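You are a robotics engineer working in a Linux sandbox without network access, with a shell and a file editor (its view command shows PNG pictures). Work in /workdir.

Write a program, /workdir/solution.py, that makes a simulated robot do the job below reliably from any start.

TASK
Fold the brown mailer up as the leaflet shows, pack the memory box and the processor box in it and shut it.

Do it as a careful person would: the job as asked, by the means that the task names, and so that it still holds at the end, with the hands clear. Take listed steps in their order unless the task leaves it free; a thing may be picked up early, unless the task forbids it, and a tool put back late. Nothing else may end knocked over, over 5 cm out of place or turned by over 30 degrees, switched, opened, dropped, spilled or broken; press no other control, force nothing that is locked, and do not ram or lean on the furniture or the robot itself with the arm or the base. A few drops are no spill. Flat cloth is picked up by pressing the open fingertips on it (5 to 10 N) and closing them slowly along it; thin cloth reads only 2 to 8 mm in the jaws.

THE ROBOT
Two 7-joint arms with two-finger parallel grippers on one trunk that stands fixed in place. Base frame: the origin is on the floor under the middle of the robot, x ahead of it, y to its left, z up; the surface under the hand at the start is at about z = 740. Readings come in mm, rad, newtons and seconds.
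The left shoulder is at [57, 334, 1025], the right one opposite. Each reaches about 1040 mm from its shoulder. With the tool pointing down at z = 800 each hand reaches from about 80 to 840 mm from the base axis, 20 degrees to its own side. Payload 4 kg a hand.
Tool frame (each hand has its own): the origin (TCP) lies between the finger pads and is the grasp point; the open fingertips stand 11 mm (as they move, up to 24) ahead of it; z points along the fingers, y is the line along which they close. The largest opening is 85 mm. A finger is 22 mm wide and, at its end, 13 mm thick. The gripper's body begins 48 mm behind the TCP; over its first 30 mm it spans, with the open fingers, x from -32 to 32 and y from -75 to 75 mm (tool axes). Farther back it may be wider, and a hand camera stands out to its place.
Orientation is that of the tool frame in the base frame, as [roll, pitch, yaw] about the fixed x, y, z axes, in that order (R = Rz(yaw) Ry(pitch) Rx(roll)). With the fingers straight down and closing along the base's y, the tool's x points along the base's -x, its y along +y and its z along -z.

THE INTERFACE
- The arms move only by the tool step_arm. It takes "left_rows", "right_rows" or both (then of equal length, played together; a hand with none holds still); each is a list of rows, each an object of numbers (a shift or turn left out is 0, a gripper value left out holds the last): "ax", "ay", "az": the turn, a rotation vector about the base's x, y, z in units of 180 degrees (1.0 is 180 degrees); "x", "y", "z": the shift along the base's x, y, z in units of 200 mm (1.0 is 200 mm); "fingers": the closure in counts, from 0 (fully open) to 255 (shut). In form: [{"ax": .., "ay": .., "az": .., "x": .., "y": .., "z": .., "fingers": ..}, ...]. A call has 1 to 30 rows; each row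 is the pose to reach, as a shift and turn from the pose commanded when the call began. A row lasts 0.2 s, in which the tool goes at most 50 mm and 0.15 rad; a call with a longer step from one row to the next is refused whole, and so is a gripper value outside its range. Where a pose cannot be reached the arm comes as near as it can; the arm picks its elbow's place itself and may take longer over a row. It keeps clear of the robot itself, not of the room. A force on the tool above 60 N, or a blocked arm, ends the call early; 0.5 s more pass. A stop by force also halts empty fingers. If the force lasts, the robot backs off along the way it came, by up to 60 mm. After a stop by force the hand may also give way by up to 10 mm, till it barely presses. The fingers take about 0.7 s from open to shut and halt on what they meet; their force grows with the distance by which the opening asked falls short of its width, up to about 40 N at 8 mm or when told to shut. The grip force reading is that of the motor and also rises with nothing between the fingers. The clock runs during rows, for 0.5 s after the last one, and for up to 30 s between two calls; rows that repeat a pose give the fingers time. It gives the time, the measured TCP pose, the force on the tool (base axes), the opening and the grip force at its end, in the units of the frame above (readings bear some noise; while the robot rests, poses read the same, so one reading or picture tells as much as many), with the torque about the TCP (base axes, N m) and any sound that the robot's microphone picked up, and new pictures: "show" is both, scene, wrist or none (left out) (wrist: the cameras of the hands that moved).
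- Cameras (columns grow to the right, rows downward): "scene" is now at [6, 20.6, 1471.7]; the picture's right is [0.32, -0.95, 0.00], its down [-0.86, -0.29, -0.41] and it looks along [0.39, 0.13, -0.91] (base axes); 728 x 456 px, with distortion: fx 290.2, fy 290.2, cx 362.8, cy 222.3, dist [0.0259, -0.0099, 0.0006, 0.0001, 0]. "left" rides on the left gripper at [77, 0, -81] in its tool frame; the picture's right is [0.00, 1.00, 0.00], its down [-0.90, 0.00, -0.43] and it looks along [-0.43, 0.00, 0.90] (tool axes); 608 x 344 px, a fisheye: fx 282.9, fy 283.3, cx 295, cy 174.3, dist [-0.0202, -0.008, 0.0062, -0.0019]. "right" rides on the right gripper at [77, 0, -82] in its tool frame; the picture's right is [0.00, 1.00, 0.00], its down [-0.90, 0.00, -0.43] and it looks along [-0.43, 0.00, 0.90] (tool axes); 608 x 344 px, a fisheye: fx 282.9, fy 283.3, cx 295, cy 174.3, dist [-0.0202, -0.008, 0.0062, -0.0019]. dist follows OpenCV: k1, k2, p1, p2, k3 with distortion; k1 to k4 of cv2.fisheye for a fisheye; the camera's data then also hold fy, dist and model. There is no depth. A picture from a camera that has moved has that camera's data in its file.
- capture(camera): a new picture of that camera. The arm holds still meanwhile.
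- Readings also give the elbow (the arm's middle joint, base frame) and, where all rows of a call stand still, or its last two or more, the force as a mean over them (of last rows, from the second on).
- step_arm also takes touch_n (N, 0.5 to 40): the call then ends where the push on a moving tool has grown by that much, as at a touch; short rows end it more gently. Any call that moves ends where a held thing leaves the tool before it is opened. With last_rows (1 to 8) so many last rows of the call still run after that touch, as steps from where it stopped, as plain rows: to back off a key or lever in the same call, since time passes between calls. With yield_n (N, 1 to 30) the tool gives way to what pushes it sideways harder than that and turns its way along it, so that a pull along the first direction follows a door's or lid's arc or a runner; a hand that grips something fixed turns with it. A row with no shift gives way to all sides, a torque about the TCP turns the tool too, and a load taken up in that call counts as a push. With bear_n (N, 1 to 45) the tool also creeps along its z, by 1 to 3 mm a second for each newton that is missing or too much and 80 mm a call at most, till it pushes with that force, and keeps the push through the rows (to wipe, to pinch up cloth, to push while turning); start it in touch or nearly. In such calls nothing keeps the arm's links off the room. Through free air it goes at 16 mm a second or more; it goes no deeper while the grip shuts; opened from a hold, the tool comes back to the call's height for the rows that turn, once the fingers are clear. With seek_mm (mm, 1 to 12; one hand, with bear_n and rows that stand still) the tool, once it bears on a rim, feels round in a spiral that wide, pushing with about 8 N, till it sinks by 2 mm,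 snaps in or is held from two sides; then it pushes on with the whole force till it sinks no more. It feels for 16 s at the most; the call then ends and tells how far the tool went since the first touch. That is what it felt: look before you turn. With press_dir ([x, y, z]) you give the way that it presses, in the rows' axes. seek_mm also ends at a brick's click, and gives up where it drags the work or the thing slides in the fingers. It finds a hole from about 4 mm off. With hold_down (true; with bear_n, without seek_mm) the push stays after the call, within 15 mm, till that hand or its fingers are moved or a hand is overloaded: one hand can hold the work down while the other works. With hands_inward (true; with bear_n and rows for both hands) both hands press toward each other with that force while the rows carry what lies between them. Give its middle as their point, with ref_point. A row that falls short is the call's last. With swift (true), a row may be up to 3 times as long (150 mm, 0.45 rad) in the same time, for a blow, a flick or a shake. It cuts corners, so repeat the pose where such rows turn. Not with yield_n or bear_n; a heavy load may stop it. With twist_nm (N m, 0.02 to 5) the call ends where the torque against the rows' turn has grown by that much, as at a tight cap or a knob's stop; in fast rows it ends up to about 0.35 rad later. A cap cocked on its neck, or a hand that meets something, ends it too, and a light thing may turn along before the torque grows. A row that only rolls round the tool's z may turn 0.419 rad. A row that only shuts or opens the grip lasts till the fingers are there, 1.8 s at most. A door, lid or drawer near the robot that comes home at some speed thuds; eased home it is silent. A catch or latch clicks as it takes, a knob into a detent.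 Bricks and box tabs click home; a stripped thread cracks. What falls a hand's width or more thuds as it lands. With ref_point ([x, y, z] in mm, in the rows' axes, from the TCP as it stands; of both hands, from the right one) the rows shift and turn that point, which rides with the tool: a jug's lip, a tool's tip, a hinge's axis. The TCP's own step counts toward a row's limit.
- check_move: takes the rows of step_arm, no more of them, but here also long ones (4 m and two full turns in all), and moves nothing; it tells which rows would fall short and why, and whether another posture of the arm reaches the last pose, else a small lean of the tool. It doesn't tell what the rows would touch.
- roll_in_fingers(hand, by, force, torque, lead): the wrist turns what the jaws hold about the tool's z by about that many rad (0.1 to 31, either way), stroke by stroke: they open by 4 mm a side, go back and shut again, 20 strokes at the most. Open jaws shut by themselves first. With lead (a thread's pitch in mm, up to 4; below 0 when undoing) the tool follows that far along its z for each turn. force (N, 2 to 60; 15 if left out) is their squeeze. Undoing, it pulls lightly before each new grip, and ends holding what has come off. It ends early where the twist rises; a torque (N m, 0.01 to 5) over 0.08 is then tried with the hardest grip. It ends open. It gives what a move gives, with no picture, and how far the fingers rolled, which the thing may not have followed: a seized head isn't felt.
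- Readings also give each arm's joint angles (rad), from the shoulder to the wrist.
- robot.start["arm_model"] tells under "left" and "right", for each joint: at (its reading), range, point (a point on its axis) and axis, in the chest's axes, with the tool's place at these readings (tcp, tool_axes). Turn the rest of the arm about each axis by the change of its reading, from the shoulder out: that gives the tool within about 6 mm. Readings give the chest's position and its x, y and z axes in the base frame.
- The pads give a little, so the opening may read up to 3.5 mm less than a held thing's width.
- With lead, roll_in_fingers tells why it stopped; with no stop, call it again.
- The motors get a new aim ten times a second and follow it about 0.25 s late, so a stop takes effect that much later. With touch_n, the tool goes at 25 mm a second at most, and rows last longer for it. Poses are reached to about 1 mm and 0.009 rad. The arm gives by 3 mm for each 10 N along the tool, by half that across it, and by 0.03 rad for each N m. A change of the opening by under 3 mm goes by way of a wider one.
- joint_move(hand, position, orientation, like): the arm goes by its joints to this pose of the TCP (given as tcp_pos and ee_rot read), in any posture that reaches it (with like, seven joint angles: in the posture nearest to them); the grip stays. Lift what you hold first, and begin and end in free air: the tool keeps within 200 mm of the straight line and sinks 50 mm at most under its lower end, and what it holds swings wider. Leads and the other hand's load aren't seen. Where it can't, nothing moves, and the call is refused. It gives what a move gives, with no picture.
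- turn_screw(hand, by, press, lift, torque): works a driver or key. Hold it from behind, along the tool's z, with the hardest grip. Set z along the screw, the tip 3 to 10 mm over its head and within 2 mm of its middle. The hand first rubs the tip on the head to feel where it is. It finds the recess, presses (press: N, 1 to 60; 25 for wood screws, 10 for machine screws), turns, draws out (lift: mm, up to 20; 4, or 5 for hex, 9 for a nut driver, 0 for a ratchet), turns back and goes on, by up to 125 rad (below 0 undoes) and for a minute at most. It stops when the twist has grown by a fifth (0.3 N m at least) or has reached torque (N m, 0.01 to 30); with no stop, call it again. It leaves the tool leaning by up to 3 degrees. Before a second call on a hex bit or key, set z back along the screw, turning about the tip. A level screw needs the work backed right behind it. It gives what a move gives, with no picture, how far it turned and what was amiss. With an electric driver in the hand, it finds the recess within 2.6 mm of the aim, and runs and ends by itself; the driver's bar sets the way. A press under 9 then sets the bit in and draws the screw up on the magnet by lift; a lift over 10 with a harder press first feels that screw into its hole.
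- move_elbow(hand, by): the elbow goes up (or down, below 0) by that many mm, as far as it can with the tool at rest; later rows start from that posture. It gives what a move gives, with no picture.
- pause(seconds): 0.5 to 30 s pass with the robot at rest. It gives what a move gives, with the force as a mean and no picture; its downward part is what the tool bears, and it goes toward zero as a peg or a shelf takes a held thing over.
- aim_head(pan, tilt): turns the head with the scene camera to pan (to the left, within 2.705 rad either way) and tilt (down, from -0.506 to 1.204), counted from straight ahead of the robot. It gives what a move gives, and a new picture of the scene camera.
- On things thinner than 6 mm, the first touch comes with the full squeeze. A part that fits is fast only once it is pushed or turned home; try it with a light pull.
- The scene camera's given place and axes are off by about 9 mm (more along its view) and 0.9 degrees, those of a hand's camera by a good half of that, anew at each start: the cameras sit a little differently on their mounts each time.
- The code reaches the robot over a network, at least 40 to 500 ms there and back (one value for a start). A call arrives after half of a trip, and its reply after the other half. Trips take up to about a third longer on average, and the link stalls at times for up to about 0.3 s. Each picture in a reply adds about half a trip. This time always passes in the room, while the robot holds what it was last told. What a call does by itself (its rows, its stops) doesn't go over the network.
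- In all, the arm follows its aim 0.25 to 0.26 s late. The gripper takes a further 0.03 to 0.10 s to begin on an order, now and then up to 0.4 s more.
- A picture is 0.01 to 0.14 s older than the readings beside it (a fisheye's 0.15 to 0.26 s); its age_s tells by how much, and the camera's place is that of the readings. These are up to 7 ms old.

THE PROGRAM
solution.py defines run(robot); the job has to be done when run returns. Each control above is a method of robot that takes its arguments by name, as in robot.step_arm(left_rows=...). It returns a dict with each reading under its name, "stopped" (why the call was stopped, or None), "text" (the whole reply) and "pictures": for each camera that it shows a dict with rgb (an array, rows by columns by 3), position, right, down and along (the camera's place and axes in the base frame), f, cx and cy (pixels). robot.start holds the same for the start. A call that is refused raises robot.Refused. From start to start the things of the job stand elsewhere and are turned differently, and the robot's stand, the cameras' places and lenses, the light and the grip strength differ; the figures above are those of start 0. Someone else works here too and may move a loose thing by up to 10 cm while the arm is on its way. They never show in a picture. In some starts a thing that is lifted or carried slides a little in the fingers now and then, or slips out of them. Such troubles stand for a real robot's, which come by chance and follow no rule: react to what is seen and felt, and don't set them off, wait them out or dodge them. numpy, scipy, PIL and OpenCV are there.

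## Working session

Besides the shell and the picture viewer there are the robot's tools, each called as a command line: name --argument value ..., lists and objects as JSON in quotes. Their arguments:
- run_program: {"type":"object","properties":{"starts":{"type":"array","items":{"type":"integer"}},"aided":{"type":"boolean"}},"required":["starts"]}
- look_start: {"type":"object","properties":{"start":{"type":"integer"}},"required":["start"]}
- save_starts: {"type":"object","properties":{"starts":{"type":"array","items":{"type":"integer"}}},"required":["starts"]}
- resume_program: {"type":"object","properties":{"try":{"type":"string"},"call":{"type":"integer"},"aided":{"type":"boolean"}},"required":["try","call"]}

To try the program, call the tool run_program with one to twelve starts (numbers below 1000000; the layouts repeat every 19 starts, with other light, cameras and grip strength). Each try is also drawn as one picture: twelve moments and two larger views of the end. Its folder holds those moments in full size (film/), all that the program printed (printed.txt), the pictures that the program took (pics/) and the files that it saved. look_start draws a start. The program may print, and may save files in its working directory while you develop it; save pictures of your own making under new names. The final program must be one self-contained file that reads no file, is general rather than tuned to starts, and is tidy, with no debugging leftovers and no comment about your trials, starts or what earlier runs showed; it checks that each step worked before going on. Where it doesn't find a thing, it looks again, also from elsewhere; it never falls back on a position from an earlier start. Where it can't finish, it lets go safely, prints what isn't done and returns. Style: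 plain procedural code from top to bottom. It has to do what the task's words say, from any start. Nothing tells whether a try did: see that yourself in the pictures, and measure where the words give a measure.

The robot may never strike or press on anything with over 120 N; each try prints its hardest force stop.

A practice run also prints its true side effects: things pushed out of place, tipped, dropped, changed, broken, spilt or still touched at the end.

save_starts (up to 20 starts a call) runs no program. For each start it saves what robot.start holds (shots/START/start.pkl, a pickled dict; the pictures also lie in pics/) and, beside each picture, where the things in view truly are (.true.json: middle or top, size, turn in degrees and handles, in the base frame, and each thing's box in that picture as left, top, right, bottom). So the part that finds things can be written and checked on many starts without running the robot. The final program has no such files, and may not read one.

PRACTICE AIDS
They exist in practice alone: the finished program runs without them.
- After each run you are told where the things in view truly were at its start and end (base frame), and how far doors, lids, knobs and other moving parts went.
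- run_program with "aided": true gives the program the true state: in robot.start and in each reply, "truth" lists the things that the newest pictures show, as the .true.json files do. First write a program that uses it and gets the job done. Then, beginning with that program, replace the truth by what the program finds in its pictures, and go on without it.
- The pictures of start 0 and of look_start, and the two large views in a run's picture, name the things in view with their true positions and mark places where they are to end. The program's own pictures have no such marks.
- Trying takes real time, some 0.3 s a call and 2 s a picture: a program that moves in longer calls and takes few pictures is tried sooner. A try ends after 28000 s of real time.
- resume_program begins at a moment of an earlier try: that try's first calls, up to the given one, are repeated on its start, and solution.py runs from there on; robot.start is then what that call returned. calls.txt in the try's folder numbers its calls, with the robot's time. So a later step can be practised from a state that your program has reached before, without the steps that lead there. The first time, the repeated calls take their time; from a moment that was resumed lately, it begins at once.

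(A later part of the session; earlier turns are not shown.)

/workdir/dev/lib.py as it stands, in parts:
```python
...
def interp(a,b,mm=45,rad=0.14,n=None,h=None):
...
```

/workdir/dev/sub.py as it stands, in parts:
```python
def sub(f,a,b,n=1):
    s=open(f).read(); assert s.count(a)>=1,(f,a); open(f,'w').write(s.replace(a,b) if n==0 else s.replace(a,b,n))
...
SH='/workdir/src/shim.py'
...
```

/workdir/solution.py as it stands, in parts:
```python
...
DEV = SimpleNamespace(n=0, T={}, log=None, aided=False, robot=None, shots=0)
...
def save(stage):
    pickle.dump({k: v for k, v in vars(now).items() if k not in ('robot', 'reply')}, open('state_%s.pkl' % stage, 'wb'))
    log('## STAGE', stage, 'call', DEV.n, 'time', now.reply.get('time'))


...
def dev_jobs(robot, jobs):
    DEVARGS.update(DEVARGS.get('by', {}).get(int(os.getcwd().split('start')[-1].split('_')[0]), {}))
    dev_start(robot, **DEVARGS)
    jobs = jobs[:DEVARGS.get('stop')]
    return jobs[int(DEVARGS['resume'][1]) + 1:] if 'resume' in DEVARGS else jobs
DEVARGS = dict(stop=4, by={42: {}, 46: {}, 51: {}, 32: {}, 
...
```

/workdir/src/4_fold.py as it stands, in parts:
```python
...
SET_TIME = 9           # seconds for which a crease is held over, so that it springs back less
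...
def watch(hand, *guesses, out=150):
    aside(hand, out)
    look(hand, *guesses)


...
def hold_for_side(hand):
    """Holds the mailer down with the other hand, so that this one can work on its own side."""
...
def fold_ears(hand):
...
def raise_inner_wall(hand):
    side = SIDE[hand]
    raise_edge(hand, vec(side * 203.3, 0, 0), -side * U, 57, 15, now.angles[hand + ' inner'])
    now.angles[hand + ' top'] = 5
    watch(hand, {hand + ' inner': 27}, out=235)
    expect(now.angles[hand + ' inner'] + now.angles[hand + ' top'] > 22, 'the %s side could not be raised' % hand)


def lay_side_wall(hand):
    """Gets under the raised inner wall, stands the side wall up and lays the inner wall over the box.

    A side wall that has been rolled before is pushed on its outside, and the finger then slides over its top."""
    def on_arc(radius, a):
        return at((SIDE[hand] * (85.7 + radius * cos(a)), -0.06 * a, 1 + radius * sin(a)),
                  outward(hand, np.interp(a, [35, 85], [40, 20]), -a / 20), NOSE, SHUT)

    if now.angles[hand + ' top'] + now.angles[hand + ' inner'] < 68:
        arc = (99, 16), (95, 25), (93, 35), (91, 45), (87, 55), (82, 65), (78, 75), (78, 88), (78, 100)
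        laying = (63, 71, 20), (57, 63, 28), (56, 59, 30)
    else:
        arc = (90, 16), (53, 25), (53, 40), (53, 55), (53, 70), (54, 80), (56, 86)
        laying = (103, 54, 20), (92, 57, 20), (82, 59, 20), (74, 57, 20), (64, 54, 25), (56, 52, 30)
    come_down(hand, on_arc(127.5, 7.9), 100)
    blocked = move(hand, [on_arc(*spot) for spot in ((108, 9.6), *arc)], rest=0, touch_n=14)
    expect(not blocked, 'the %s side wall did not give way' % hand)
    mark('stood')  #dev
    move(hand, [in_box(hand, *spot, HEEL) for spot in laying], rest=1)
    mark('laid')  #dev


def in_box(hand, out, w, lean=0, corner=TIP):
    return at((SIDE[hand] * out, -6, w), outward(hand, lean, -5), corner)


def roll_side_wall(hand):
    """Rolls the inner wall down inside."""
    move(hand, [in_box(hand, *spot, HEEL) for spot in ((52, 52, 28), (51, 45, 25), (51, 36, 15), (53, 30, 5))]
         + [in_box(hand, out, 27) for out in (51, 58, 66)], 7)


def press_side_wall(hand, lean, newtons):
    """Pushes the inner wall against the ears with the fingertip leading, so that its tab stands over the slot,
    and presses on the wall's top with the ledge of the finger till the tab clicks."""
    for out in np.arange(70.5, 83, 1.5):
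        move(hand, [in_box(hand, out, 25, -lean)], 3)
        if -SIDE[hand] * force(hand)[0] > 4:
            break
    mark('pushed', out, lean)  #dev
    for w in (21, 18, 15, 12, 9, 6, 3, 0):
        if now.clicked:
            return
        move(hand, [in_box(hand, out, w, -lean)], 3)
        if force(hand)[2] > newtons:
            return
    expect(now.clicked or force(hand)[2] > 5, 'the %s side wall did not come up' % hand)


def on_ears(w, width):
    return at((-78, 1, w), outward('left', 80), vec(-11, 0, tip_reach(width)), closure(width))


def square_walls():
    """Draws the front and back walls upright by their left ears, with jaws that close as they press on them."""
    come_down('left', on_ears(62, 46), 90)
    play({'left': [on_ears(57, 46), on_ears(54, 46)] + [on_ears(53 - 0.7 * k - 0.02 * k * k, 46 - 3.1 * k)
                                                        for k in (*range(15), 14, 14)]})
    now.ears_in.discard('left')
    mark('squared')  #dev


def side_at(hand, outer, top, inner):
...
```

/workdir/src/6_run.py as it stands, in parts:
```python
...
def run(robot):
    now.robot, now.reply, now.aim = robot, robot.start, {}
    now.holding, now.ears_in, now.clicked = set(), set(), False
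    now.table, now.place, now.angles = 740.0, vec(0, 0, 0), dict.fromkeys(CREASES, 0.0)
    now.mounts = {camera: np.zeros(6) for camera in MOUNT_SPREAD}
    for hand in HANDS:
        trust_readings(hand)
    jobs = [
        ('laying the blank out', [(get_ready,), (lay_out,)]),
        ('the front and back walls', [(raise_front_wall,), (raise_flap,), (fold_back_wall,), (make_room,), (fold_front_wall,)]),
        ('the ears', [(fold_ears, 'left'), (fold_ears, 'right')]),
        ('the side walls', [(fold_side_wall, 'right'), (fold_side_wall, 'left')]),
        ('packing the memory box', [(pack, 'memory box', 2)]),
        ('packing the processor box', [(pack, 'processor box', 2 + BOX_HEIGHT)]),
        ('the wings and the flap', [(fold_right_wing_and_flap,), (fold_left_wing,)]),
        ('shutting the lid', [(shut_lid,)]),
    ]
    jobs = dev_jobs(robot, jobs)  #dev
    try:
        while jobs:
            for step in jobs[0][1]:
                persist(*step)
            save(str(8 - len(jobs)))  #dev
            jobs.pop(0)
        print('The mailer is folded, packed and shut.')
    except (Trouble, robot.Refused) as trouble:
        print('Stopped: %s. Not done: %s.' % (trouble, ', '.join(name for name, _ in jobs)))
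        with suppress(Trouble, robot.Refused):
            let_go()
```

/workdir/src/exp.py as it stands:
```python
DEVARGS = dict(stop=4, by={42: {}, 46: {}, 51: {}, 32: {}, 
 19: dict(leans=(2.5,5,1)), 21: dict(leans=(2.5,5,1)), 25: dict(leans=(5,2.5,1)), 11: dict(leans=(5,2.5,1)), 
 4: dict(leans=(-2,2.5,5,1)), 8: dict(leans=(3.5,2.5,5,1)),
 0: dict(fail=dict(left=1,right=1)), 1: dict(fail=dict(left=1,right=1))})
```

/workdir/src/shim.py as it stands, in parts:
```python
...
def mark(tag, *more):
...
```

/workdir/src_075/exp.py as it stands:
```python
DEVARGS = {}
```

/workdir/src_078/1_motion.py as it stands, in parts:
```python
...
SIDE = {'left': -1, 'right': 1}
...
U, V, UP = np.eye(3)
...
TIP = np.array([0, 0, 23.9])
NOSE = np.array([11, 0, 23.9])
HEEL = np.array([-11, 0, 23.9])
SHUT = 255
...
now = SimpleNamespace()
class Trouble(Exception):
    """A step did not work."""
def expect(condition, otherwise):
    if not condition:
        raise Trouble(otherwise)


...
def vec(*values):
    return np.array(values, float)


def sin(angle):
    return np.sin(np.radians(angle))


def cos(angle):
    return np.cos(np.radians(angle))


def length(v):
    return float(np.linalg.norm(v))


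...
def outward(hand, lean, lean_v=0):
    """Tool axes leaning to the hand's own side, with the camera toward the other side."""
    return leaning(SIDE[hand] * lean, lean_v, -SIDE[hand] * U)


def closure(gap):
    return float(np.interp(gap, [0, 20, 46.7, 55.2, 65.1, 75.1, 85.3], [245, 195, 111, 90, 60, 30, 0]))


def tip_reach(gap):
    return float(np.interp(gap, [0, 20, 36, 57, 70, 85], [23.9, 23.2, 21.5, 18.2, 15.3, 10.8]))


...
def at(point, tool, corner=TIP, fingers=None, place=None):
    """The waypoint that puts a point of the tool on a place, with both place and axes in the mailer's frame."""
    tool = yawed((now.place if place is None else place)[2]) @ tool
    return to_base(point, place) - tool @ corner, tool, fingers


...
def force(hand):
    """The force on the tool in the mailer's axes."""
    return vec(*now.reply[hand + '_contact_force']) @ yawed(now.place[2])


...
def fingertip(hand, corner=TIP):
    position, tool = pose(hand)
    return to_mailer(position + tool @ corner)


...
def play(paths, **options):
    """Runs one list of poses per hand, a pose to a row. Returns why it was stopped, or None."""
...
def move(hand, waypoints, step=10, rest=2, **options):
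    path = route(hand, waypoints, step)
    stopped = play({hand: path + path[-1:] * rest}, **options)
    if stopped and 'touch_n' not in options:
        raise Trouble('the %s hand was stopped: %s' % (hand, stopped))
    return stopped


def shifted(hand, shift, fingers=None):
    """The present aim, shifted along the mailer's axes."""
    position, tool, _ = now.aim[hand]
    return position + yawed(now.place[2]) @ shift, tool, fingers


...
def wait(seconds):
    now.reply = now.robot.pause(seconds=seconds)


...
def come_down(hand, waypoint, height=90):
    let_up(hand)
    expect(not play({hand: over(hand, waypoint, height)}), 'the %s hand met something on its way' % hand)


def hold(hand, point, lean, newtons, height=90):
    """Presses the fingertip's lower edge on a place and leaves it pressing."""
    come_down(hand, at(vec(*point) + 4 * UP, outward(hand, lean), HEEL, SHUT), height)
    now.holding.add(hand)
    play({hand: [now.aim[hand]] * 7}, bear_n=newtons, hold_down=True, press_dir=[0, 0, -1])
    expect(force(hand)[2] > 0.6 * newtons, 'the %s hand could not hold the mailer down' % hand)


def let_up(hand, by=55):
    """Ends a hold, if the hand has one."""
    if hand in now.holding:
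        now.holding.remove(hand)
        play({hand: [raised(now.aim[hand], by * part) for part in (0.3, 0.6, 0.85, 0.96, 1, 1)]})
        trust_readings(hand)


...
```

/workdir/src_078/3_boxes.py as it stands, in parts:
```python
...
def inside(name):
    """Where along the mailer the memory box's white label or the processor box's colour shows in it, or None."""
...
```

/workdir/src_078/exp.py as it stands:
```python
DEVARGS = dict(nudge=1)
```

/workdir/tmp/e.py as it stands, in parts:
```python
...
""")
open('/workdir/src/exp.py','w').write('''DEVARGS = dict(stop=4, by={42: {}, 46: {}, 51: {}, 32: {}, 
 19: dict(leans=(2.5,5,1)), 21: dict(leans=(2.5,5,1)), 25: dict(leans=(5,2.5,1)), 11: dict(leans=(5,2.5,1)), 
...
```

```bash
cd /workdir; sed -n 1,120p src/2_see.py
```

```text
# ---------------------------------------------------------------- the mailer's model

def mirrored(half):
    return half + [(-u, v) for u, v in half[::-1]]


def panels():
    """For each panel: the panel it hangs on, a point of its crease, the way from there into it, its outline."""
    table = {
        'floor': (None, None, None, mirrored([(85.7, -51.1), (85.7, 51.1)])),
        'front': ('floor', -51.1 * V, -V, mirrored([(0, -96.5), (7, -99), (12, -106.7), (83.3, -106.7), (83.3, -51.1)])),
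        'back': ('floor', 51.1 * V, V, mirrored([(83.3, 51.1), (83.3, 107.1)])),
        'lid': ('back', 107.1 * V, V, mirrored([(77.5, 107.1), (77.5, 206.7)])),
        'flap': ('lid', 206.7 * V, V, mirrored([(74, 206.7), (74, 238), (69, 250), (56, 258)])),
    }
    for hand, side in SIDE.items():
        ear = [(83.3, 53), (128, 53), (131, 57), (131, 89), (107, 103.7), (83.3, 105.3)]
        for name, parent, crease, outline in (
                ('front ear', 'front', 83.3, [(u, -v) for u, v in ear]),
                ('back ear', 'back', 83.3, ear),
                ('outer', 'floor', 85.7, [(85.7, -51.1), (141.7, -51.1), (141.7, 51.1), (85.7, 51.1)]),
                ('top', hand + ' outer', 141.7, [(141.7, -49), (146.6, -49), (146.6, 49), (141.7, 49)]),
                ('inner', hand + ' top', 146.6, [(146.6, -48.5), (201.5, -45.5), (201.5, 45.5), (146.6, 48.5)]),
                ('wing', 'lid', 77.5, [(77.5, 108), (95, 114.5), (112, 130), (126, 151), (126, 186), (77.5, 202.5)])):
            table[hand + ' ' + name] = parent, side * crease * U, side * U, [(side * u, v) for u, v in outline]
    return table


def rim_of(outline):
    """Points all round an outline, and the outward direction at each."""
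    corners = np.c_[outline, np.zeros(len(outline))]
    sides = np.roll(corners, -1, 0) - corners
    sense = np.sign(np.cross(corners, sides)[:, 2].sum())
    points, outwards = [], []
    for corner, side in zip(corners, sides):
        count = int(length(side) / 5) + 1 if length(side) else 0
        points += [corner + side * (k + 0.5) / count for k in range(count)]
        outwards += [sense * np.cross(side, UP) / length(side) for _ in range(count)]
    return np.array(points), np.array(outwards)


PANELS = panels()
RIMS = {name: rim_of(panel[3]) for name, panel in PANELS.items()}
CREASES = [name for name in PANELS if name != 'floor']
RIM_ENDS = np.cumsum([len(points) for points, _ in RIMS.values()])[:-1]


def model(place, angles):
    """The rim points of all panels in the base frame, with their outward directions and their panels' normals."""
    frames = {'floor': (yawed(place[2]), to_base(UP, place))}
    for name in CREASES:
        parent, crease, way, _ = PANELS[name]
        frame, origin = frames[parent]
        folded = frame @ turn(np.cross(way, UP) * np.radians(angles[name]))
        frames[name] = folded, origin + (frame - folded) @ crease
    parts = [(points @ frames[name][0].T + frames[name][1], outwards @ frames[name][0].T,
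              np.tile(frames[name][0][:, 2], (len(points), 1))) for name, (points, outwards) in RIMS.items()]
    return [np.concatenate(part) for part in zip(*parts)]


# ---------------------------------------------------------------- pictures

def project(picture, points, mounts=None):
    """Pixels of points, allowing for how the camera sits on its mount."""
    mount = (mounts or now.mounts)[picture['camera']]
    frame = np.c_[picture['right'], picture['down'], picture['along']]
    seen = ((points - picture['position']) @ frame - mount[:3]) @ turn(np.radians(mount[3:]))
    x, y, z, k = seen[..., 0], seen[..., 1], seen[..., 2], picture['dist']
    if picture['model'] == 'fisheye':
        radius = np.hypot(x, y) + 1e-9
        angle = np.minimum(np.arctan2(radius, z), 1.6)
        scale = angle * np.polyval([k[3], k[2], k[1], k[0], 1], angle ** 2) / radius
        x, y = x * scale, y * scale
    else:
        x, y = np.clip([x, y] / np.maximum(z, 1), -1.6, 1.6)
        square = x * x + y * y
        scale = np.polyval([k[4], k[1], k[0], 1], square)
        x, y = (x * scale + 2 * k[2] * x * y + k[3] * (square + 2 * x * x),
                y * scale + 2 * k[3] * x * y + k[2] * (square + 2 * y * y))
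    return np.stack([picture['cx'] + picture['f'] * x, picture['cy'] + picture['fy'] * y], -1)


def sample(image, pixels, outside=0.0):
    pixels = pixels.astype(np.float32)
    return cv2.remap(image, pixels[..., 0], pixels[..., 1], cv2.INTER_LINEAR, borderValue=outside)


def grid(corner, far_corner, cell, z):
    """Points of a level grid, with x along its rows and y along its columns."""
    x, y = np.meshgrid(*(np.arange(a, b, cell) for a, b in zip(corner, far_corner)), indexing='ij')
    return np.stack([x, y, np.full(x.shape, z)], -1)


def take(camera):
    """A new picture with maps of its colours, all measured against the table's own colour.

    warmth is 0 on the table and 1 on the card; sure is 1 on card, -1 on the table and 0 on other things."""
    picture = dict(now.robot.capture(camera=camera)['pictures'][camera], camera=camera)
    red, green, blue = cv2.split(np.log(cv2.GaussianBlur(picture['rgb'].astype(np.float32), (0, 0), 0.7) + 6))
    warmth, violet, light = 2 * (red - blue), (red + blue) / 2 - green, (red + green + blue) / 3
    pixels = project(picture, grid((330, -370), (620, 350), 5, now.table))
    levels = np.array([sample(cv2.blur(image, (5, 5)), pixels).ravel() for image in (warmth, violet, light)])
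    levels = levels[:, levels[2] > max(np.percentile(levels[2], 90) - 1, 3)]
    levels = levels[:, np.abs(levels[0] - np.percentile(levels[0], 12)) < 0.1]
    warmth, violet, light = warmth - np.median(levels[0]), violet - np.median(levels[1]), light - np.percentile(levels[2], 70)
    lit = light > -1.2
    glaring = (light > 0.1) & (warmth > 0.42) & (violet > 0)
    picture['orange'] = np.float32(lit & (violet < 0.16) & (glaring | (warmth > 1.42) & (violet > 0.04 - 0.14 * warmth)))
    picture['purple'] = np.float32(lit & (violet > np.where(light > 0, 0.07, 0.15)) & (warmth < 0.2))
    card = lit & (warmth > 0.6) & (warmth < 1.42) & (violet < 0)
    table = lit & (np.abs(warmth) < 0.2) & (np.abs(violet) < 0.07) & (light < 0.25)
    picture.update(warmth=warmth, light=light, sure=np.float32(card) - table)
    return picture


def outline_mask(picture, points):
    mask = np.zeros(picture['sure'].shape, np.float32)
    for polygon in np.split(project(picture, points), RIM_ENDS):
```

```bash
cd /workdir; sed -n '/^\[233\]/,/^\[242\]/p' runs/080_start11/log.txt | cut -c1-150; grep -h -A3 "## .* ledge" runs/07[89]_*/log.txt | grep -E "^## .*ledge" | sed -E 's/  .*(Rwt=[0-9]+).*/ \1/' | cut -c1-90 | head -30; grep -h "## .* squared" runs/07[89]_*/log.txt | sed -E 's/  .*(Rwt=[0-9]+).*/ \1/' | cut -c1-90 | head -30
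```

```text
[233] 485.5 step_arm R tip[68.8 -6.3 25.1] F[-4.1  0.9  0.1] g0 
[234]  capture TRUE (411,-129,742|-90,1) F=80 B=80 Lfe=89 Lbe=86 Rfe=90 Rbe=90 Row=90 Rwt=51 Riw=127 taken
## [234] pushed 70.5 5 L[-5.3 -3.7 34.5] R[-4.1  0.9  0.1]  (411,-129,742|-90,1) F=80 B=80 Lfe=89 Lbe=86 Rfe=90 Rbe=90 Row=90 Rwt=51 Riw=127
[235] 487.4 step_arm R tip[69.3 -5.7 21.6] F[-3.7 -0.9  2.3] g0 
[236] 488.9 step_arm R tip[69.1 -5.5 20.7] F[-4.3 -0.7  4.3] g0 
[237] 490.4 step_arm R tip[69.3 -5.4 19.9] F[-4.4 -2.  12.8] g0 
[238]  capture TRUE (411,-129,741|-90,0) F=81 B=81 Lfe=89 Lbe=86 Rfe=90 Rbe=90 Row=90 Rwt=54 Riw=125 taken
## [238] ledge L[-4.7 -3.4 34.9] R[-4.4 -2.  12.8]  (411,-129,741|-90,0) F=81 B=81 Lfe=89 Lbe=86 Rfe=90 Rbe=90 Row=90 Rwt=54 Riw=125
[239] 492.6 step_arm L tip[-120.9  -12.    47. ] F[ 0.  -0.4 -0.1] g0 
[240] 495.7 step_arm L tip[-72.6   1.6  72.6] F[ 0.7 -0.9 -1. ] g47 
[241] 500.9 step_arm L tip[-75.5   1.2  50.1] F[ 1.1  0.3 -0.1] g5 
[242]  capture TRUE (410,-174,741|-88,0) F=81 B=81 Lfe=88 Lbe=86 Rfe=87 Rbe=87 Row=52 Riw=73 taken
## [195] ledge L[-3.6 -4.1 35. ] R[-8.1 -2. Rwt=51
## [232] ledge L[-5.1 -4.1 36.1] R[-5.1 -1.6 15.1] Rwt=56
## [213] ledge L[-5.5 -6.2 35.4] R[-2.8 -2.1 12.9] Rwt=56
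## [221] ledge L[-3.4 -3.6 35. ] R[-4.6 -2.4 14.4] Rwt=53
## [233] ledge L[-4.4 -4.6 34.3] R[-3.5 -2.4 14.1] Rwt=64
## [247] ledge L[-5. Rwt=64
## [239] ledge L[-4.4 -3.1 33.7] R[-1.5 -3.4 15.1] Rwt=62
## [230] ledge L[-4.4 -3.8 34.1] R[-2.9 -2.8 11.7] Rwt=57
## [200] ledge L[-3.5 -4.3 32.7] R[-4.3 -1.4 14.7] Rwt=56
## [239] ledge L[-5.1 -4. Rwt=60
## [198] ledge L[-6.1 -4.7 33.6] R[-3.3 -2.1 14.5] 
## [221] ledge L[-6.3 -5.3 33.5] R[-3.  -1.6 15.6] 
## [193] ledge L[-4.5 -5.1 33.8] R[-4.5 -2.7 12.7] 
## [233] ledge L[-4.9 -4.3 34.5] R[-2.  -2.  10.2] 
## [160] ledge L[-2.2 -4.1 33.9] R[-4.7 -2.4 14. ] 
## [180] ledge L[-0.3 -0.7  8.7] R[ 0.1  0.  10.8] 
## [227] ledge L[-6.1 -5.2 33.7] R[-1.  -0.1  9.4] 
## [260] ledge L[-5.1 -6.4 33.6] R[-0.3 -0.2  9. ] 
## [293] ledge L[-6.6 -6.1 33.2] R[-2.2  0.5  9.2] 
## [326] ledge L[-5.4 -6.5 34.5] R[-0.7  1.1  8.1] 
## [207] ledge L[-4.4 -5.  33.8] R[-3.7 -2.1 12.1] 
## [227] ledge L[-4.  -3.9 35.3] R[-4.5 -3.2 10.5] 
## [239] ledge L[-5.  -6.7 33.5] R[-3.6 -1.9 14.2] 
## [224] ledge L[-3.4 -3.7 34.4] R[-3.7 -2.2 10.1] 
## [197] ledge L[-5.3 -5.4 34.7] R[-1.2 -0.5 14.7] 
## [210] ledge L[-3.4 -4.8 32.6] R[-2.8 -1.2 12.7] 
## [209] ledge L[-4.5 -4.  35.1] R[-2.7 -2.1 13.8] 
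## [199] squared L[-0.6 -0.2 Rwt=74
## [236] squared L[-1.3 Rwt=88
## [217] squared L[ 0. Rwt=73
## [225] squared L[-1.7 Rwt=74
## [237] squared L[-0.2 -0.1 Rwt=88
## [251] squared L[0.2 0.3 9.4] R[-2.3 -1.7 13. ] Rwt=89
## [243] squared L[-0.5 -0.3 Rwt=85
## [234] squared L[-0.4 -0.5 Rwt=85
## [204] squared L[-0.5 -0.1 Rwt=85
## [243] squared L[-0.6 Rwt=86
## [201] squared L[-1.3 -0.6  7.8] R[-1.8 -1.8 10.5] 
## [224] squared L[-0.3 -0.8  6.8] R[-3.3 -0.2 12.8] 
## [196] squared L[-1.2  0.6  8.5] R[-4.2 -2.1 10.7] 
## [236] squared L[-0.8 -0.1  7.7] R[-1.1 -0.7  6.1] 
## [163] squared L[-2.1 -0.9  9.1] R[-4.8 -1.5 10.9] 
## [182] squared L[-1.5 -0.2  7.5] R[ 0.2 -1.5 11.2] 
## [230] squared L[-0.5 -0.8  4.8] 
## [263] squared  
## [296] squared  
## [329] squared L[ 1.1 -1.1  8.6] R[-0.   1.6  8.2] 
## [210] squared L[-1.  -1.   7.1] R[-2.3  0.   8.6] 
## [230] squared L[-0.7 -0.2  7.4] R[-3.1 -0.7  7.9] 
## [242] squared L[-1.3 -1.3  7.2] R[-2.2 -1.2 10.1] 
## [227] squared L[-0.6 -0.3  6.9] R[-2.1  0.1  6.5] 
## [200] squared L[-1.   0.1  8.1] R[-1.1  0.1 12.4] 
## [213] squared L[-0.2 -1.   7.5] R[-3.  -0.2  9.1] 
## [212] squared L[0.4 0.1 8.3] R[-2.4 -0.1  9.1] 
```

```bash
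cd /workdir; cp -r src src_080; cat dev/sub.py; python3 - <<'EOF'
import re
p='/workdir/src/4_fold.py'
s=open(p).read()
a=s.index('def lay_side_wall(hand):')
new='''def in_box(hand, out, w, lean=0, corner=TIP):
    return at((SIDE[hand] * out, -6, w), outward(hand, lean, -5), corner)


def hold_from_afar(hand):
    """Holds the mailer down with the other hand where it leaves this one room to stand upright in the box."""
    if hand == 'right':
        hold('left', (-130, -12, 2), 35, 35)
    else:
        hold_for_side(hand)


def side_at(hand, outer, top, inner):
    return {hand + ' outer': outer, hand + ' top': top, hand + ' inner': inner}


def open_side_wall(hand):
    """Presses a side wall that has sprung half open flat again, so that it can be rolled anew."""
    hold_from_afar(hand)
    come_down(hand, at((SIDE[hand] * 60, 0, 58), outward(hand, 0), HEEL, SHUT), 110)
    way = (90, 58, 0), (112, 53, 0), (135, 36, 0), (160, 22, 15), (178, 8, 25), (186, 2.5, 30)
    move(hand, [at((SIDE[hand] * out, 0, w), outward(hand, lean), HEEL) for out, w, lean in way])
    mark('flat')  #dev
    wait(SET_TIME)
    move(hand, [at((SIDE[hand] * out, 0, w), outward(hand, 10), HEEL) for out, w in ((160, 25), (135, 50), (125, 100))], 15, 0)
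    let_up('left', 90)
    watch(hand, side_at(hand, 20, 14, 32), out=235)
    expect(now.angles[hand + ' outer'] < 40, 'the %s side wall could not be opened again' % hand)


def lay_side_wall(hand):
    """Gets under the raised inner wall, stands the side wall up and lays the inner wall over the box."""
    def on_arc(radius, a):
        return at((SIDE[hand] * (85.7 + radius * cos(a)), -0.06 * a, 1 + radius * sin(a)),
                  outward(hand, np.interp(a, [35, 85], [40, 20]), -a / 20), NOSE, SHUT)

    hold_for_side(hand)
    come_down(hand, on_arc(127.5, 7.9), 100)
    arc = (108, 9.6), (99, 16), (95, 25), (93, 35), (91, 45), (87, 55), (82, 65), (78, 75), (78, 88), (78, 100)
    expect(not move(hand, [on_arc(*spot) for spot in arc], rest=0, touch_n=14), 'the %s side wall did not give way' % hand)
    mark('stood')  #dev
    move(hand, [in_box(hand, *spot, HEEL) for spot in DEVARGS.get('laying', ((80, 66, 20), (68, 63, 22), (58, 61, 26), (48, 59, 30)))], rest=1)
    mark('laid')  #dev


def roll_side_wall(hand):
    """Rolls the inner wall down inside."""
    hold_from_afar(hand)
    come_down(hand, in_box(hand, 48, 59, 30, HEEL), 0) if length(fingertip(hand, HEEL) - vec(SIDE[hand] * 48, -6, 59)) > 10 else None
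    way = [in_box(hand, *spot, HEEL) for spot in ((48, 51, 28), (49, 44, 25), (51, 36, 15), (53, 30, 5))]
    way += [in_box(hand, out, 27) for out in (51, 58, 66)]
    expect(not move(hand, way, 7, touch_n=16), 'the %s inner wall did not go down' % hand)


def push_inner_wall(hand, lean):
    """Pushes the inner wall against the ears with the fingertip leading, so that its tab stands over the slot."""
    for out in np.arange(70.5, 79, 1.5):
        move(hand, [in_box(hand, out, 25, -lean)], 3)
        if -SIDE[hand] * force(hand)[0] > 4 and out > 71:
            break
    mark('pushed', out, lean)  #dev


def press_side_wall(hand, newtons):
    """Presses on the wall's top with the ledge of the finger, till the tab clicks or the force is reached."""
    while not now.clicked and force(hand)[2] < newtons:
        expect(fingertip(hand)[2] > 12, 'the %s side wall slipped from under the finger' % hand)
        move(hand, [shifted(hand, -2.5 * UP)], 3)


def on_ears(w, width):
    return at((-78, 1, w), outward('left', 80), vec(-11, 0, tip_reach(width)), closure(width))


def square_walls():
    """Draws the front and back walls upright by their left ears, with jaws that close as they press on them."""
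    come_down('left', on_ears(62, 46), 90)
    expect(force('right')[2] > 4, 'the right side wall slipped from under the finger')
    now.ears_in.discard('left')
    play({'left': [on_ears(57, 46), on_ears(54, 46)] + [on_ears(53 - 0.7 * k - 0.02 * k * k, 46 - 3.1 * k)
                                                        for k in (*range(15), 14, 14)]})
    mark('squared')  #dev


def lock_side_wall(hand, lean):
    """One attempt to bring the tab into its slot. A tab that stands on the floor short of it is slid outward."""
    push_inner_wall(hand, lean)
    if hand == 'right':
        press_side_wall(hand, 10)
        mark('ledge')  #dev
        if not now.clicked:
            square_walls()
    press_side_wall(hand, 17)
    mark('pressed', now.clicked)  #dev
    if not now.clicked:
        hold_from_afar(hand)
    for _ in range(5):
        if not now.clicked:
            move(hand, [shifted(hand, 1.3 * SIDE[hand] * U)], 3)
            press_side_wall(hand, 14)
            mark('slid', now.clicked)  #dev


def fold_side_wall(hand):
    if hand not in now.ears_in:
        fold_ears(hand)
    outer, top, inner = (now.angles[name] for name in side_at(hand, 0, 0, 0))
    now.clicked = False
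    now.second_look = hand, {}, side_at(hand, 45, 30, 60), side_at(hand, 88, 55, 75)
    if outer + top + inner < 22:
        hold_for_side(hand)
        raise_inner_wall(hand)
    if outer < 75 and top + inner > 68:
        open_side_wall(hand)
    if outer < 75:
        lay_side_wall(hand)
    roll_side_wall(hand)
    if DEVARGS.get('fail', {}).pop(hand, 0):  #dev
        push_inner_wall(hand, 0)  #dev
        press_side_wall(hand, 5)  #dev
        raise Trouble('test')  #dev
    for lean in DEVARGS.get('leans', (1.5, 2.5, 1)):
        if not now.clicked:
            lock_side_wall(hand, lean)
    move(hand, [in_box(hand, 70, 27), in_box(hand, 55, 40), in_box(hand, 55, 100)], 15)
    expect(now.clicked, 'the %s side wall did not lock' % hand)
    hold(hand, (SIDE[hand] * 64, -8, 55), 76, 35, 100)
    mark('top held', now.clicked)  #dev
    now.angles.update(side_at(hand, 90, 95, 85))
    watch('left')
'''
open(p,'w').write(s[:a]+new)
EOF
sed -n 120,300p src/2_see.py
```

```text
def sub(f,a,b,n=1):
    s=open(f).read(); assert s.count(a)>=1,(f,a); open(f,'w').write(s.replace(a,b) if n==0 else s.replace(a,b,n))
M,S,B,F,C=['/workdir/src/'+x for x in ('1_motion.py','2_see.py','3_boxes.py','4_fold.py','5_close.py')]
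SH='/workdir/src/shim.py'
def redef(f,name,new):
    import re
    s=open(f).read(); m=re.search(r'^def %s\(.*?(?=^\S|\Z)'%name,s[0:].replace('\r',''),re.S|re.M)
    i=s.index('\ndef %s('%name)+1; m=re.search(r'\n\n\n(?=\S)',s[i:]); j=i+m.start()+1 if m else len(s)
    open(f,'w').write(s[:i]+new.strip('\n')+'\n'+s[j:] if new.strip() else s[:i]+s[j+2:])
    for polygon in np.split(project(picture, points), RIM_ENDS):
        cv2.fillPoly(mask, [np.int32(polygon * 8)], 1, shift=3)
    return mask


def best_match(evidence, cells, outlines, yaws, rim):
    """Where outlines cover most evidence and leave least in a rim round them: x, y, yaw and a score up to 1."""
    cell = cells[1, 0, 0] - cells[0, 0, 0]
    half = int((max(length(corner) for outline in outlines for corner in outline) + rim) / cell) + 1
    padded = np.pad(np.float32(evidence), half)
    best = (0, 0, 0, -np.inf)
    for yaw in yaws:
        shape = np.zeros((2 * half + 1,) * 2, np.float32)
        for outline in outlines:
            cv2.fillPoly(shape, [np.int32((outline @ yawed(yaw)[:2, :2].T / cell + half)[:, ::-1] * 8)], 1, shift=3)
        grown = cv2.dilate(shape, cv2.getStructuringElement(cv2.MORPH_ELLIPSE, (2 * int(rim / cell) + 1,) * 2))
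        _, score, _, (j, i) = cv2.minMaxLoc(cv2.matchTemplate(padded, (2 * shape - grown) / grown.sum(), cv2.TM_CCORR))
        if score > best[3]:
            best = (*cells[i, j, :2], yaw, score)
    return best


# ---------------------------------------------------------------- fitting the model

MOUNT_SPREAD = {'scene': [9, 9, 14, 0.9, 0.9, 0.9], 'left': [5, 5, 8, 0.5, 0.5, 0.5], 'right': [5, 5, 8, 0.5, 0.5, 0.5]}


def edges_in(picture, span):
    """Looks up to span pixels across the model's outline for the card's edge.

    Returns the rim points that found it, their side of the card, the pixels found, the directions across,
    and how many rim points the picture contradicts."""
    points, outwards, normals = model(now.place, now.angles)
    pixels = project(picture, points)
    along = project(picture, points + np.cross(outwards, normals)) - pixels
    across = along[:, ::-1] * (1, -1) / (np.linalg.norm(along, axis=1)[:, None] + 1e-9)
    across *= np.sign(((project(picture, points + outwards) - pixels) * across).sum(1))[:, None]
    sides = np.sign(((project(picture, points + normals) - pixels) * across).sum(1))[:, None]
    pixels = project(picture, points + sides * normals)
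    lines = pixels[:, None] + across[:, None] * np.arange(-span - 3, span + 4)[:, None]
    covered = sample(outline_mask(picture, points), lines, 1)
    free = covered[:, span + 5:span + 7].max(1) < 0.3
    warmth, sure = np.clip(sample(picture['warmth'], lines), 0, 1), sample(picture['sure'], lines)
    count = 2 * span + 1
    drop = (sure[:, 1:count + 1] - sure[:, 5:count + 5] + sure[:, :count] - sure[:, 6:]) / 4
    step = (warmth[:, 2:count + 2] - warmth[:, 4:count + 4]) * (drop > 0.6)
    rows, best = np.arange(len(points)), np.argmax(step * (1 - 0.4 * np.linspace(-1, 1, count) ** 2), 1)
    window = warmth[rows[:, None], best[:, None] + np.arange(7)]
    inner, outer = window[:, :2].mean(1), window[:, 5:].mean(1)
    offset = best - span - 1.5 + (window[:, 2:5].sum(1) - 3 * outer) / np.maximum(inner - outer, 0.3)
    found = free & (step[rows, best] > 0.25)
    against = free & ((sure[:, span + 6] > 0.7) | ((sure[:, span] < -0.7) & (covered[:, span - 1] > 0.9)))
    return np.flatnonzero(found), sides[found], (pixels + across * offset[:, None])[found], across[found], against.sum()


def fit(pictures, creases=(), cameras=(), spans=(8, 5, 3, 3)):
    """Fits the mailer's place, and the angles and camera mounts named, to the card's edges in pictures.

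    Returns the share of the outline that agrees with them."""
    start = np.r_[now.place, [now.angles[name] for name in creases], np.ravel([now.mounts[name] for name in cameras])]
    spread = np.r_[20, 20, 10, np.full(len(creases), 4), np.ravel([MOUNT_SPREAD[name] for name in cameras])]
    values = np.zeros(len(start))

    def unpack(change):
        place, angles, mounts = np.split(start + change * spread, [3, 3 + len(creases)])
        return (place, {**now.angles, **dict(zip(creases, angles))},
                {**now.mounts, **dict(zip(cameras, mounts.reshape(-1, 6)))})

    def misfit(change):
        place, angles, mounts = unpack(change)
        points, _, normals = model(place, angles)
        return np.concatenate([((project(picture, points[rim] + sides * normals[rim], mounts) - pixels) * across).sum(1)
                               for picture, (rim, sides, pixels, across, _) in zip(pictures, edges)])

    for span in spans:
        edges = [edges_in(picture, span) for picture in pictures]
        errors = misfit(values)
        slopes = np.array([(misfit(values + step) - errors) / 0.01 for step in 0.01 * np.eye(len(values))]).T
        change = np.zeros(len(values))
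        for width in (span, span / 2, span / 4, span / 4):
            weighted = slopes.T * 0.3 / (1 + ((errors + slopes @ change) / width) ** 2)
            change = -np.linalg.solve(weighted @ slopes + np.eye(len(values)), weighted @ errors + values)
        values += change
        now.place, now.angles, now.mounts = unpack(values)
    agreeing = (np.abs(misfit(values)) < 1.5).sum()
    return agreeing / (agreeing + sum(edge[4] for edge in edges) + 10)


def cover(pictures, place, angles):
    """How many pixels of card the model covers, less those of the table."""
    points = model(place, angles)[0]
    return sum((outline_mask(picture, points) * picture['sure']).sum() for picture in pictures)


def find_blank():
    """Finds the flat blank anywhere on the table. Returns the picture."""
    cells = grid((120, -560), (840, 440), 5, now.table + 2)
    outlines = [vec(*panel[3]) for panel in PANELS.values()]
    for pan, tilt in (None, None), (0.1, 0.95), (-0.35, 0.95), HEAD:
        if pan is not None:
            now.robot.aim_head(pan=pan, tilt=tilt)
        picture = take('scene')
        *place, score = best_match(sample(picture['sure'], project(picture, cells)), cells, outlines, range(-180, 180, 3), 25)
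        now.place = vec(*place)
        if score > 0.35 and fit([picture]) > 0.7:
            mark('blank', '%.2f' % score)  #dev
            return picture
    raise Trouble('the flat mailer was not found')


def fit_guess(pictures, place, angles, guess):
    """Seeks the guessed angles far and wide and then fits the model. Returns its agreement, place and angles."""
    now.place, now.angles = place, {**angles, **guess}
    for name in 2 * list(guess):
        now.angles[name] = max((angle for angle in guess[name] + np.arange(-150, 70, 5.0) if angle >= -30), key=lambda angle:
                               cover(pictures, place, {**now.angles, name: angle}) - 6 * abs(angle - guess[name]))
    agreement = fit(pictures, [name for name in CREASES if abs(now.angles[name]) > 3 or name in guess])
    return agreement, now.place, now.angles


def look(hand, *guesses):
    """Measures the mailer's place and angles anew, given guesses at the angles that the last step has changed."""
    guesses = guesses or ({},)
    for _ in range(3):
        pictures, place, angles = [take(hand), take('scene')], now.place, now.angles
        fits = [fit_guess(pictures, place, angles, guess) for guess in guesses]
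        good = max(result[0] for result in fits) - 0.05
        agreement, now.place, now.angles = next(result for result in fits if result[0] > good)
        seen(hand, agreement, guesses[-1])  #dev
        if agreement > 0.6:
            return
        now.angles = {**angles, **guesses[0]}
        for reach, turned in (110, 30), (36, 15), (12, 6):
            now.place = max((now.place + (x * reach, y * reach, yaw * turned)
                             for x in np.linspace(-1, 1, 7) for y in np.linspace(-1, 1, 7) for yaw in np.linspace(-1, 1, 5)),
                            key=lambda place: cover(pictures, place, now.angles))
    raise Trouble('the mailer does not look as it should')


def calibrate():
    """Finds how the cameras sit on their mounts, from pictures of the flat blank taken from several sides."""
    middle = np.r_[np.clip(to_base(PIVOT)[:2], (370, -190), (500, -40)), -90]
    for _ in range(3):
        pictures = [find_blank()]
        for hand, side in SIDE.items():
            for point, tool in (((side * 110, 0, 200), outward(hand, 30)), ((side * 60, -20, 170), leaning(side * 12, -10, -V)),
                                ((side * 150, -56, 130), outward(hand, 42))):
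                come_down(hand, at(point, tool, TIP, SHUT, middle), 100)
                pictures.append(take(hand))
            move(hand, [at((side * 330, -56, 170), outward(hand, 30), TIP, SHUT, middle)], 45, 0)
        pictures.append(take('scene'))
        agreement = fit(pictures, cameras=list(MOUNT_SPREAD), spans=(24, 16, 10, 6, 4, 3, 3))
        seen('calibrated', agreement, {}, now.mounts)  #dev
        if agreement > 0.85:
            return
        now.mounts = {camera: np.zeros(6) for camera in MOUNT_SPREAD}
    raise Trouble('the cameras do not agree on where the mailer lies')
```

```bash
cd /workdir; python3 - <<'EOF'
import sys; sys.path.insert(0,'dev')
from sub import *
sub(F,'''    hold_from_afar(hand)
    come_down(hand, in_box(hand, 48, 59, 30, HEEL), 0) if length(fingertip(hand, HEEL) - vec(SIDE[hand] * 48, -6, 59)) > 10 else None
''','')
sub(F,'''        lay_side_wall(hand)
    roll_side_wall(hand)
''','''        lay_side_wall(hand)
    hold_from_afar(hand)
    if outer >= 75:
        come_down(hand, in_box(hand, 48, 59, 30, HEEL), 100)
    roll_side_wall(hand)
''')
sub(F,"DEVARGS.get('laying', ((80, 66, 20), (68, 63, 22), (58, 61, 26), (48, 59, 30)))","((80, 66, 20), (68, 63, 22), (58, 61, 26), (48, 59, 30))")
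sub('/workdir/src/6_run.py',"save(str(8 - len(jobs)))  #dev","save(str(DEV.total - len(jobs)))  #dev")
sub(SH,"    jobs = jobs[:DEVARGS.get('stop')]\n","    jobs = jobs[:DEVARGS.get('stop')]; DEV.total = len(jobs)\n")
open('src/exp.py','w').write('''DEVARGS = dict(stop=4, by={4: dict(leans=(-2,1.5,2.5)), 8: dict(leans=(-2,1.5,2.5)),
 0: dict(fail=dict(left=1,right=1)), 1: dict(fail=dict(left=1,right=1)), 32: dict(fail=dict(left=1,right=1)), 51: dict(fail=dict(left=1,right=1))})
''')
EOF
bash dev/b.sh; python3 -m pyflakes solution.py 2>/dev/null | head
```

```text
(no output)
```

run_program --starts '[25,11,19,21,42,46,4,8,0,1,32,51]' --aided true

```text
start 25: the program ran to its end; ended at 659 s after 338 calls; force stops 0; side effects: mailer right roll is still touched; picture: runs/081_start25/film.png
truly, at the start (base frame, mm): brown mailer middle [384.0, -249.0, 741.0], turned -125.0 degrees; memory box middle [255.0, 42.0, 748.0], turned 73.0 degrees; brown mailer inside top [387.0, -252.0, 742.0], turned -125.0 degrees; processor box middle [402.0, 45.0, 748.0], turned 69.0 degrees; brown mailer right lid wing middle [458.0, -420.0, 741.0], turned to 0.0 degrees (shut 90.0, open 0.0); brown mailer right back ear middle [387.0, -380.0, 741.0], turned to 0.0 degrees (shut 90.0, open 0.0); brown mailer lid middle [513.0, -339.0, 741.0], turned to -0.0 degrees (shut 90.0, open 0.0); brown mailer back wall middle [449.0, -294.0, 741.0], turned to 0.0 degrees (shut 90.0, open 0.0); brown mailer right outer wall middle [319.0, -343.0, 741.0], turned to 0.0 degrees (shut 90.0, open 0.0); brown mailer right wall top middle [302.0, -368.0, 741.0], turned to -0.0 degrees (shut 90.0, open 0.0); brown mailer right inner wall middle [285.0, -392.0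, 741.0], turned to -0.0 degrees (shut 90.0, open 0.0); brown mailer tuck flap middle [574.0, -381.0, 741.0], turned to -0.0 degrees (shut 90.0, open 0.0); rubber stamp middle [635.0, 115.0, 779.0], turned -100.0 degrees; leaflet middle [719.0, -184.0, 873.0], turned -89.0 degrees; brown mailer left inner wall middle [483.0, -106.0, 741.0], turned to -0.0 degrees (shut 90.0, open 0.0); brown mailer right front ear middle [260.0, -292.0, 741.0], turned to -0.0 degrees (shut 90.0, open 0.0)
truly, at the end (base frame, mm): brown mailer middle [406.0, -125.0, 741.0], turned -93.0 degrees; memory box middle [296.0, 172.0, 748.0], turned 73.0 degrees; brown mailer inside top [410.0, -125.0, 742.0], turned -93.0 degrees; processor box middle [544.0, 126.0, 748.0], turned 69.0 degrees; brown mailer right wall top middle [402.0, -208.0, 797.0], turned to 97.2 degrees (shut 90.0, open 0.0); brown mailer right outer wall middle [402.0, -210.0, 769.0], turned to 90.4 degrees (shut 90.0, open 0.0); brown mailer right inner wall middle [402.0, -206.0, 769.0], turned to 83.3 degrees (shut 90.0, open 0.0); brown mailer right front ear middle [373.0, -207.0, 768.0], turned to 90.0 degrees (shut 90.0, open 0.0); brown mailer right back ear middle [431.0, -210.0, 768.0], turned to 90.0 degrees (shut 90.0, open 0.0); brown mailer right lid wing middle [450.0, -226.0, 848.0], turned to 0.1 degrees (shut 90.0, open 0.0); brown mailer left lid wing middle [460.0, -29.0, 848.0], turned to -1.2 degrees (shut 90.0, open 0.0); brown mailer front wall middle [355.0, -122.0, 769.0], turned to 88.7 degrees (shut 90.0, open 0.0); brown mailer lid middle [455.0, -127.0, 847.0], turned to 4.4 degrees (shut 90.0, open 0.0); brown mailer back wall middle [458.0, -128.0, 769.0], turned to 89.1 degrees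 (shut 90.0, open 0.0); brown mailer left wall top middle [410.0, -41.0, 797.0], turned to 95.5 degrees (shut 90.0, open 0.0); brown mailer left outer wall middle [411.0, -39.0, 769.0], turned to 89.5 degrees (shut 90.0, open 0.0)
truly, parts that move: brown mailer right lid wing turns from 90 (shut) to 0 (open) degrees: 0 at the start, 0 to 0.2 on the way, 0.1 at the end; brown mailer right back ear turns from 90 (shut) to 0 (open) degrees: 0 at the start, -5.4 to 147.7 on the way, 90 at the end; brown mailer lid turns from 90 (shut) to 0 (open) degrees: -0 at the start, -0.1 to 20 on the way, 4.4 at the end; brown mailer back wall turns from 90 (shut) to 0 (open) degrees: 0 at the start, 0 to 148.1 on the way, 89.1 at the end; brown mailer right outer wall turns from 90 (shut) to 0 (open) degrees: 0 at the start, -0.2 to 90.5 on the way, 90.4 at the end; brown mailer right wall top turns from 90 (shut) to 0 (open) degrees: -0 at the start, -0.2 to 97.2 on the way, 97.2 at the end; brown mailer right inner wall turns from 90 (shut) to 0 (open) degrees: -0 at the start, -0 to 127.9 on the way, 83.3 at the end; brown mailer tuck flap turns from 90 (shut) to 0 (open) degrees: -0 at the start, -75.6 to 89.4 on the way, -17.3 at the end
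The mailer is folded, packed and shut.

start 11: the program ran to its end; ended at 585 s after 280 calls; force stops 0; side effects: mailer right roll is still touched; picture: runs/081_start11/film.png
truly, at the start (base frame, mm): brown mailer middle [285.0, -116.0, 741.0], turned -95.0 degrees; memory box middle [345.0, 102.0, 750.0], turned -9.0 degrees; brown mailer inside top [289.0, -116.0, 742.0], turned -95.0 degrees; processor box middle [459.0, 1.0, 750.0], turned -113.0 degrees; rubber stamp middle [635.0, 115.0, 779.0], turned -100.0 degrees; key switch middle [439.0, 274.0, 756.0], turned -90.0 degrees; key switch middle [395.0, 274.0, 756.0], turned -90.0 degrees; key switch middle [439.0, 316.0, 756.0], turned -90.0 degrees; brown mailer right lid wing middle [433.0, -229.0, 741.0], turned to 0.0 degrees (shut 90.0, open 0.0); key switch middle [395.0, 316.0, 756.0], turned -90.0 degrees; key switch middle [351.0, 274.0, 756.0], turned -90.0 degrees; brown mailer left lid wing middle [451.0, -33.0, 741.0], turned to -0.0 degrees (shut 90.0, open 0.0); switch holder middle [373.0, 295.0, 747.0], turned -90.0 degrees; brown mailer right back ear middle [351.0, -228.0, 741.0], turned to 0.0 degrees (shut 90.0, open 0.0); brown mailer tuck flap middle [515.0, -138.0, 741.0], turned to -0.0 degrees (shut 90.0, open 0.0); brown mailer lid middle [441.0, -131.0, 741.0], turned to -0.0 degrees (shut 90.0, open 0.0)
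truly, at the end (base frame, mm): brown mailer middle [408.0, -126.0, 741.0], turned -92.0 degrees; memory box middle [318.0, 173.0, 748.0], turned -9.0 degrees; brown mailer inside top [412.0, -126.0, 742.0], turned -92.0 degrees; processor box middle [534.0, 145.0, 748.0], turned -112.0 degrees; brown mailer right wall top middle [406.0, -208.0, 797.0], turned to 97.1 degrees (shut 90.0, open 0.0); brown mailer right outer wall middle [406.0, -211.0, 769.0], turned to 90.4 degrees (shut 90.0, open 0.0); brown mailer right inner wall middle [406.0, -207.0, 769.0], turned to 83.3 degrees (shut 90.0, open 0.0); brown mailer right front ear middle [376.0, -208.0, 768.0], turned to 90.0 degrees (shut 90.0, open 0.0); brown mailer right back ear middle [435.0, -210.0, 767.0], turned to 90.0 degrees (shut 90.0, open 0.0); brown mailer right lid wing middle [450.0, -225.0, 848.0], turned to 0.2 degrees (shut 90.0, open 0.0); brown mailer left lid wing middle [456.0, -29.0, 848.0], turned to -1.3 degrees (shut 90.0, open 0.0); brown mailer front wall middle [356.0, -124.0, 769.0], turned to 87.3 degrees (shut 90.0, open 0.0); brown mailer lid middle [453.0, -127.0, 847.0], turned to 6.3 degrees (shut 90.0, open 0.0); brown mailer back wall middle [459.0, -127.0, 769.0], turned to 90.5 degrees (shut 90.0, open 0.0); brown mailer left wall top middle [411.0, -42.0, 797.0], turned to 95.5 degrees (shut 90.0, open 0.0); brown mailer left outer wall middle [411.0, -40.0, 769.0], turned to 89.5 degrees (shut 90.0, open 0.0)
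truly, parts that move: brown mailer right lid wing turns from 90 (shut) to 0 (open) degrees: 0 at the start, 0 to 0.2 on the way, 0.2 at the end; brown mailer left lid wing turns from 90 (shut) to 0 (open) degrees: -0 at the start, -1.4 to 0.1 on the way, -1.3 at the end; brown mailer right back ear turns from 90 (shut) to 0 (open) degrees: 0 at the start, -1.2 to 149.2 on the way, 90 at the end; brown mailer tuck flap turns from 90 (shut) to 0 (open) degrees: -0 at the start, -79.2 to 101 on the way, -20.8 at the end; brown mailer lid turns from 90 (shut) to 0 (open) degrees: -0 at the start, -0.1 to 24.9 on the way, 6.3 at the end; brown mailer back wall turns from 90 (shut) to 0 (open) degrees: 0 at the start, 0 to 146.2 on the way, 90.5 at the end; brown mailer front wall turns from 90 (shut) to 0 (open) degrees: -0 at the start, -0 to 152.3 on the way, 87.3 at the end; brown mailer right outer wall turns from 90 (shut) to 0 (open) degrees: -0 at the start, -0.2 to 90.5 on the way, 90.4 at the end
The mailer is folded, packed and shut.

start 19: the program ran to its end; ended at 570 s after 260 calls; force stops 0; side effects: mailer right roll is still touched; picture: runs/081_start19/film.png
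truly, at the start (base frame, mm): brown mailer middle [383.0, -87.0, 741.0], turned -55.0 degrees; memory box middle [308.0, 270.0, 748.0], turned -96.0 degrees; brown mailer inside top [386.0, -84.0, 742.0], turned -55.0 degrees; processor box middle [418.0, 173.0, 748.0], turned 90.0 degrees; brown mailer right back ear middle [507.0, -128.0, 741.0], turned to 0.0 degrees (shut 90.0, open 0.0); brown mailer right lid wing middle [568.0, -75.0, 741.0], turned to 0.0 degrees (shut 90.0, open 0.0); brown mailer right outer wall middle [448.0, -180.0, 741.0], turned to -0.0 degrees (shut 90.0, open 0.0); brown mailer right wall top middle [466.0, -204.0, 741.0], turned to -0.0 degrees (shut 90.0, open 0.0); brown mailer right inner wall middle [483.0, -228.0, 741.0], turned to -0.0 degrees (shut 90.0, open 0.0); brown mailer back wall middle [447.0, -41.0, 741.0], turned to -0.0 degrees (shut 90.0, open 0.0); brown mailer lid middle [511.0, 4.0, 741.0], turned to -0.0 degrees (shut 90.0, open 0.0); brown mailer right front ear middle [380.0, -217.0, 741.0], turned to -0.0 degrees (shut 90.0, open 0.0); leaflet middle [770.0, -21.0, 873.0], turned -91.0 degrees; brown mailer tuck flap middle [571.0, 47.0, 741.0], turned to -0.0 degrees (shut 90.0, open 0.0); rubber stamp middle [635.0, 265.0, 779.0], turned -100.0 degrees; brown mailer front wall middle [318.0, -132.0, 741.0], turned to 0.0 degrees (shut 90.0, open 0.0)
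truly, at the end (base frame, mm): brown mailer middle [422.0, -132.0, 741.0], turned -90.0 degrees; memory box middle [308.0, 270.0, 748.0], turned -96.0 degrees; brown mailer inside top [426.0, -132.0, 742.0], turned -90.0 degrees; processor box middle [418.0, 173.0, 748.0], turned 90.0 degrees; brown mailer right wall top middle [421.0, -215.0, 797.0], turned to 97.2 degrees (shut 90.0, open 0.0); brown mailer right inner wall middle [421.0, -213.0, 769.0], turned to 83.2 degrees (shut 90.0, open 0.0); brown mailer right outer wall middle [421.0, -218.0, 769.0], turned to 90.4 degrees (shut 90.0, open 0.0); brown mailer right front ear middle [390.0, -215.0, 769.0], turned to 90.0 degrees (shut 90.0, open 0.0); brown mailer right back ear middle [452.0, -216.0, 769.0], turned to 90.0 degrees (shut 90.0, open 0.0); brown mailer right lid wing middle [476.0, -231.0, 848.0], turned to 0.1 degrees (shut 90.0, open 0.0); brown mailer front wall middle [368.0, -132.0, 768.0], turned to 85.3 degrees (shut 90.0, open 0.0); brown mailer left lid wing middle [477.0, -34.0, 848.0], turned to -1.3 degrees (shut 90.0, open 0.0); brown mailer back wall middle [475.0, -133.0, 769.0], turned to 85.3 degrees (shut 90.0, open 0.0); brown mailer lid middle [476.0, -133.0, 847.0], turned to 5.6 degrees (shut 90.0, open 0.0); brown mailer left wall top middle [422.0, -48.0, 797.0], turned to 95.6 degrees (shut 90.0, open 0.0); brown mailer left outer wall middle [422.0, -46.0, 769.0], turned to 89.5 degrees (shut 90.0, open 0.0)
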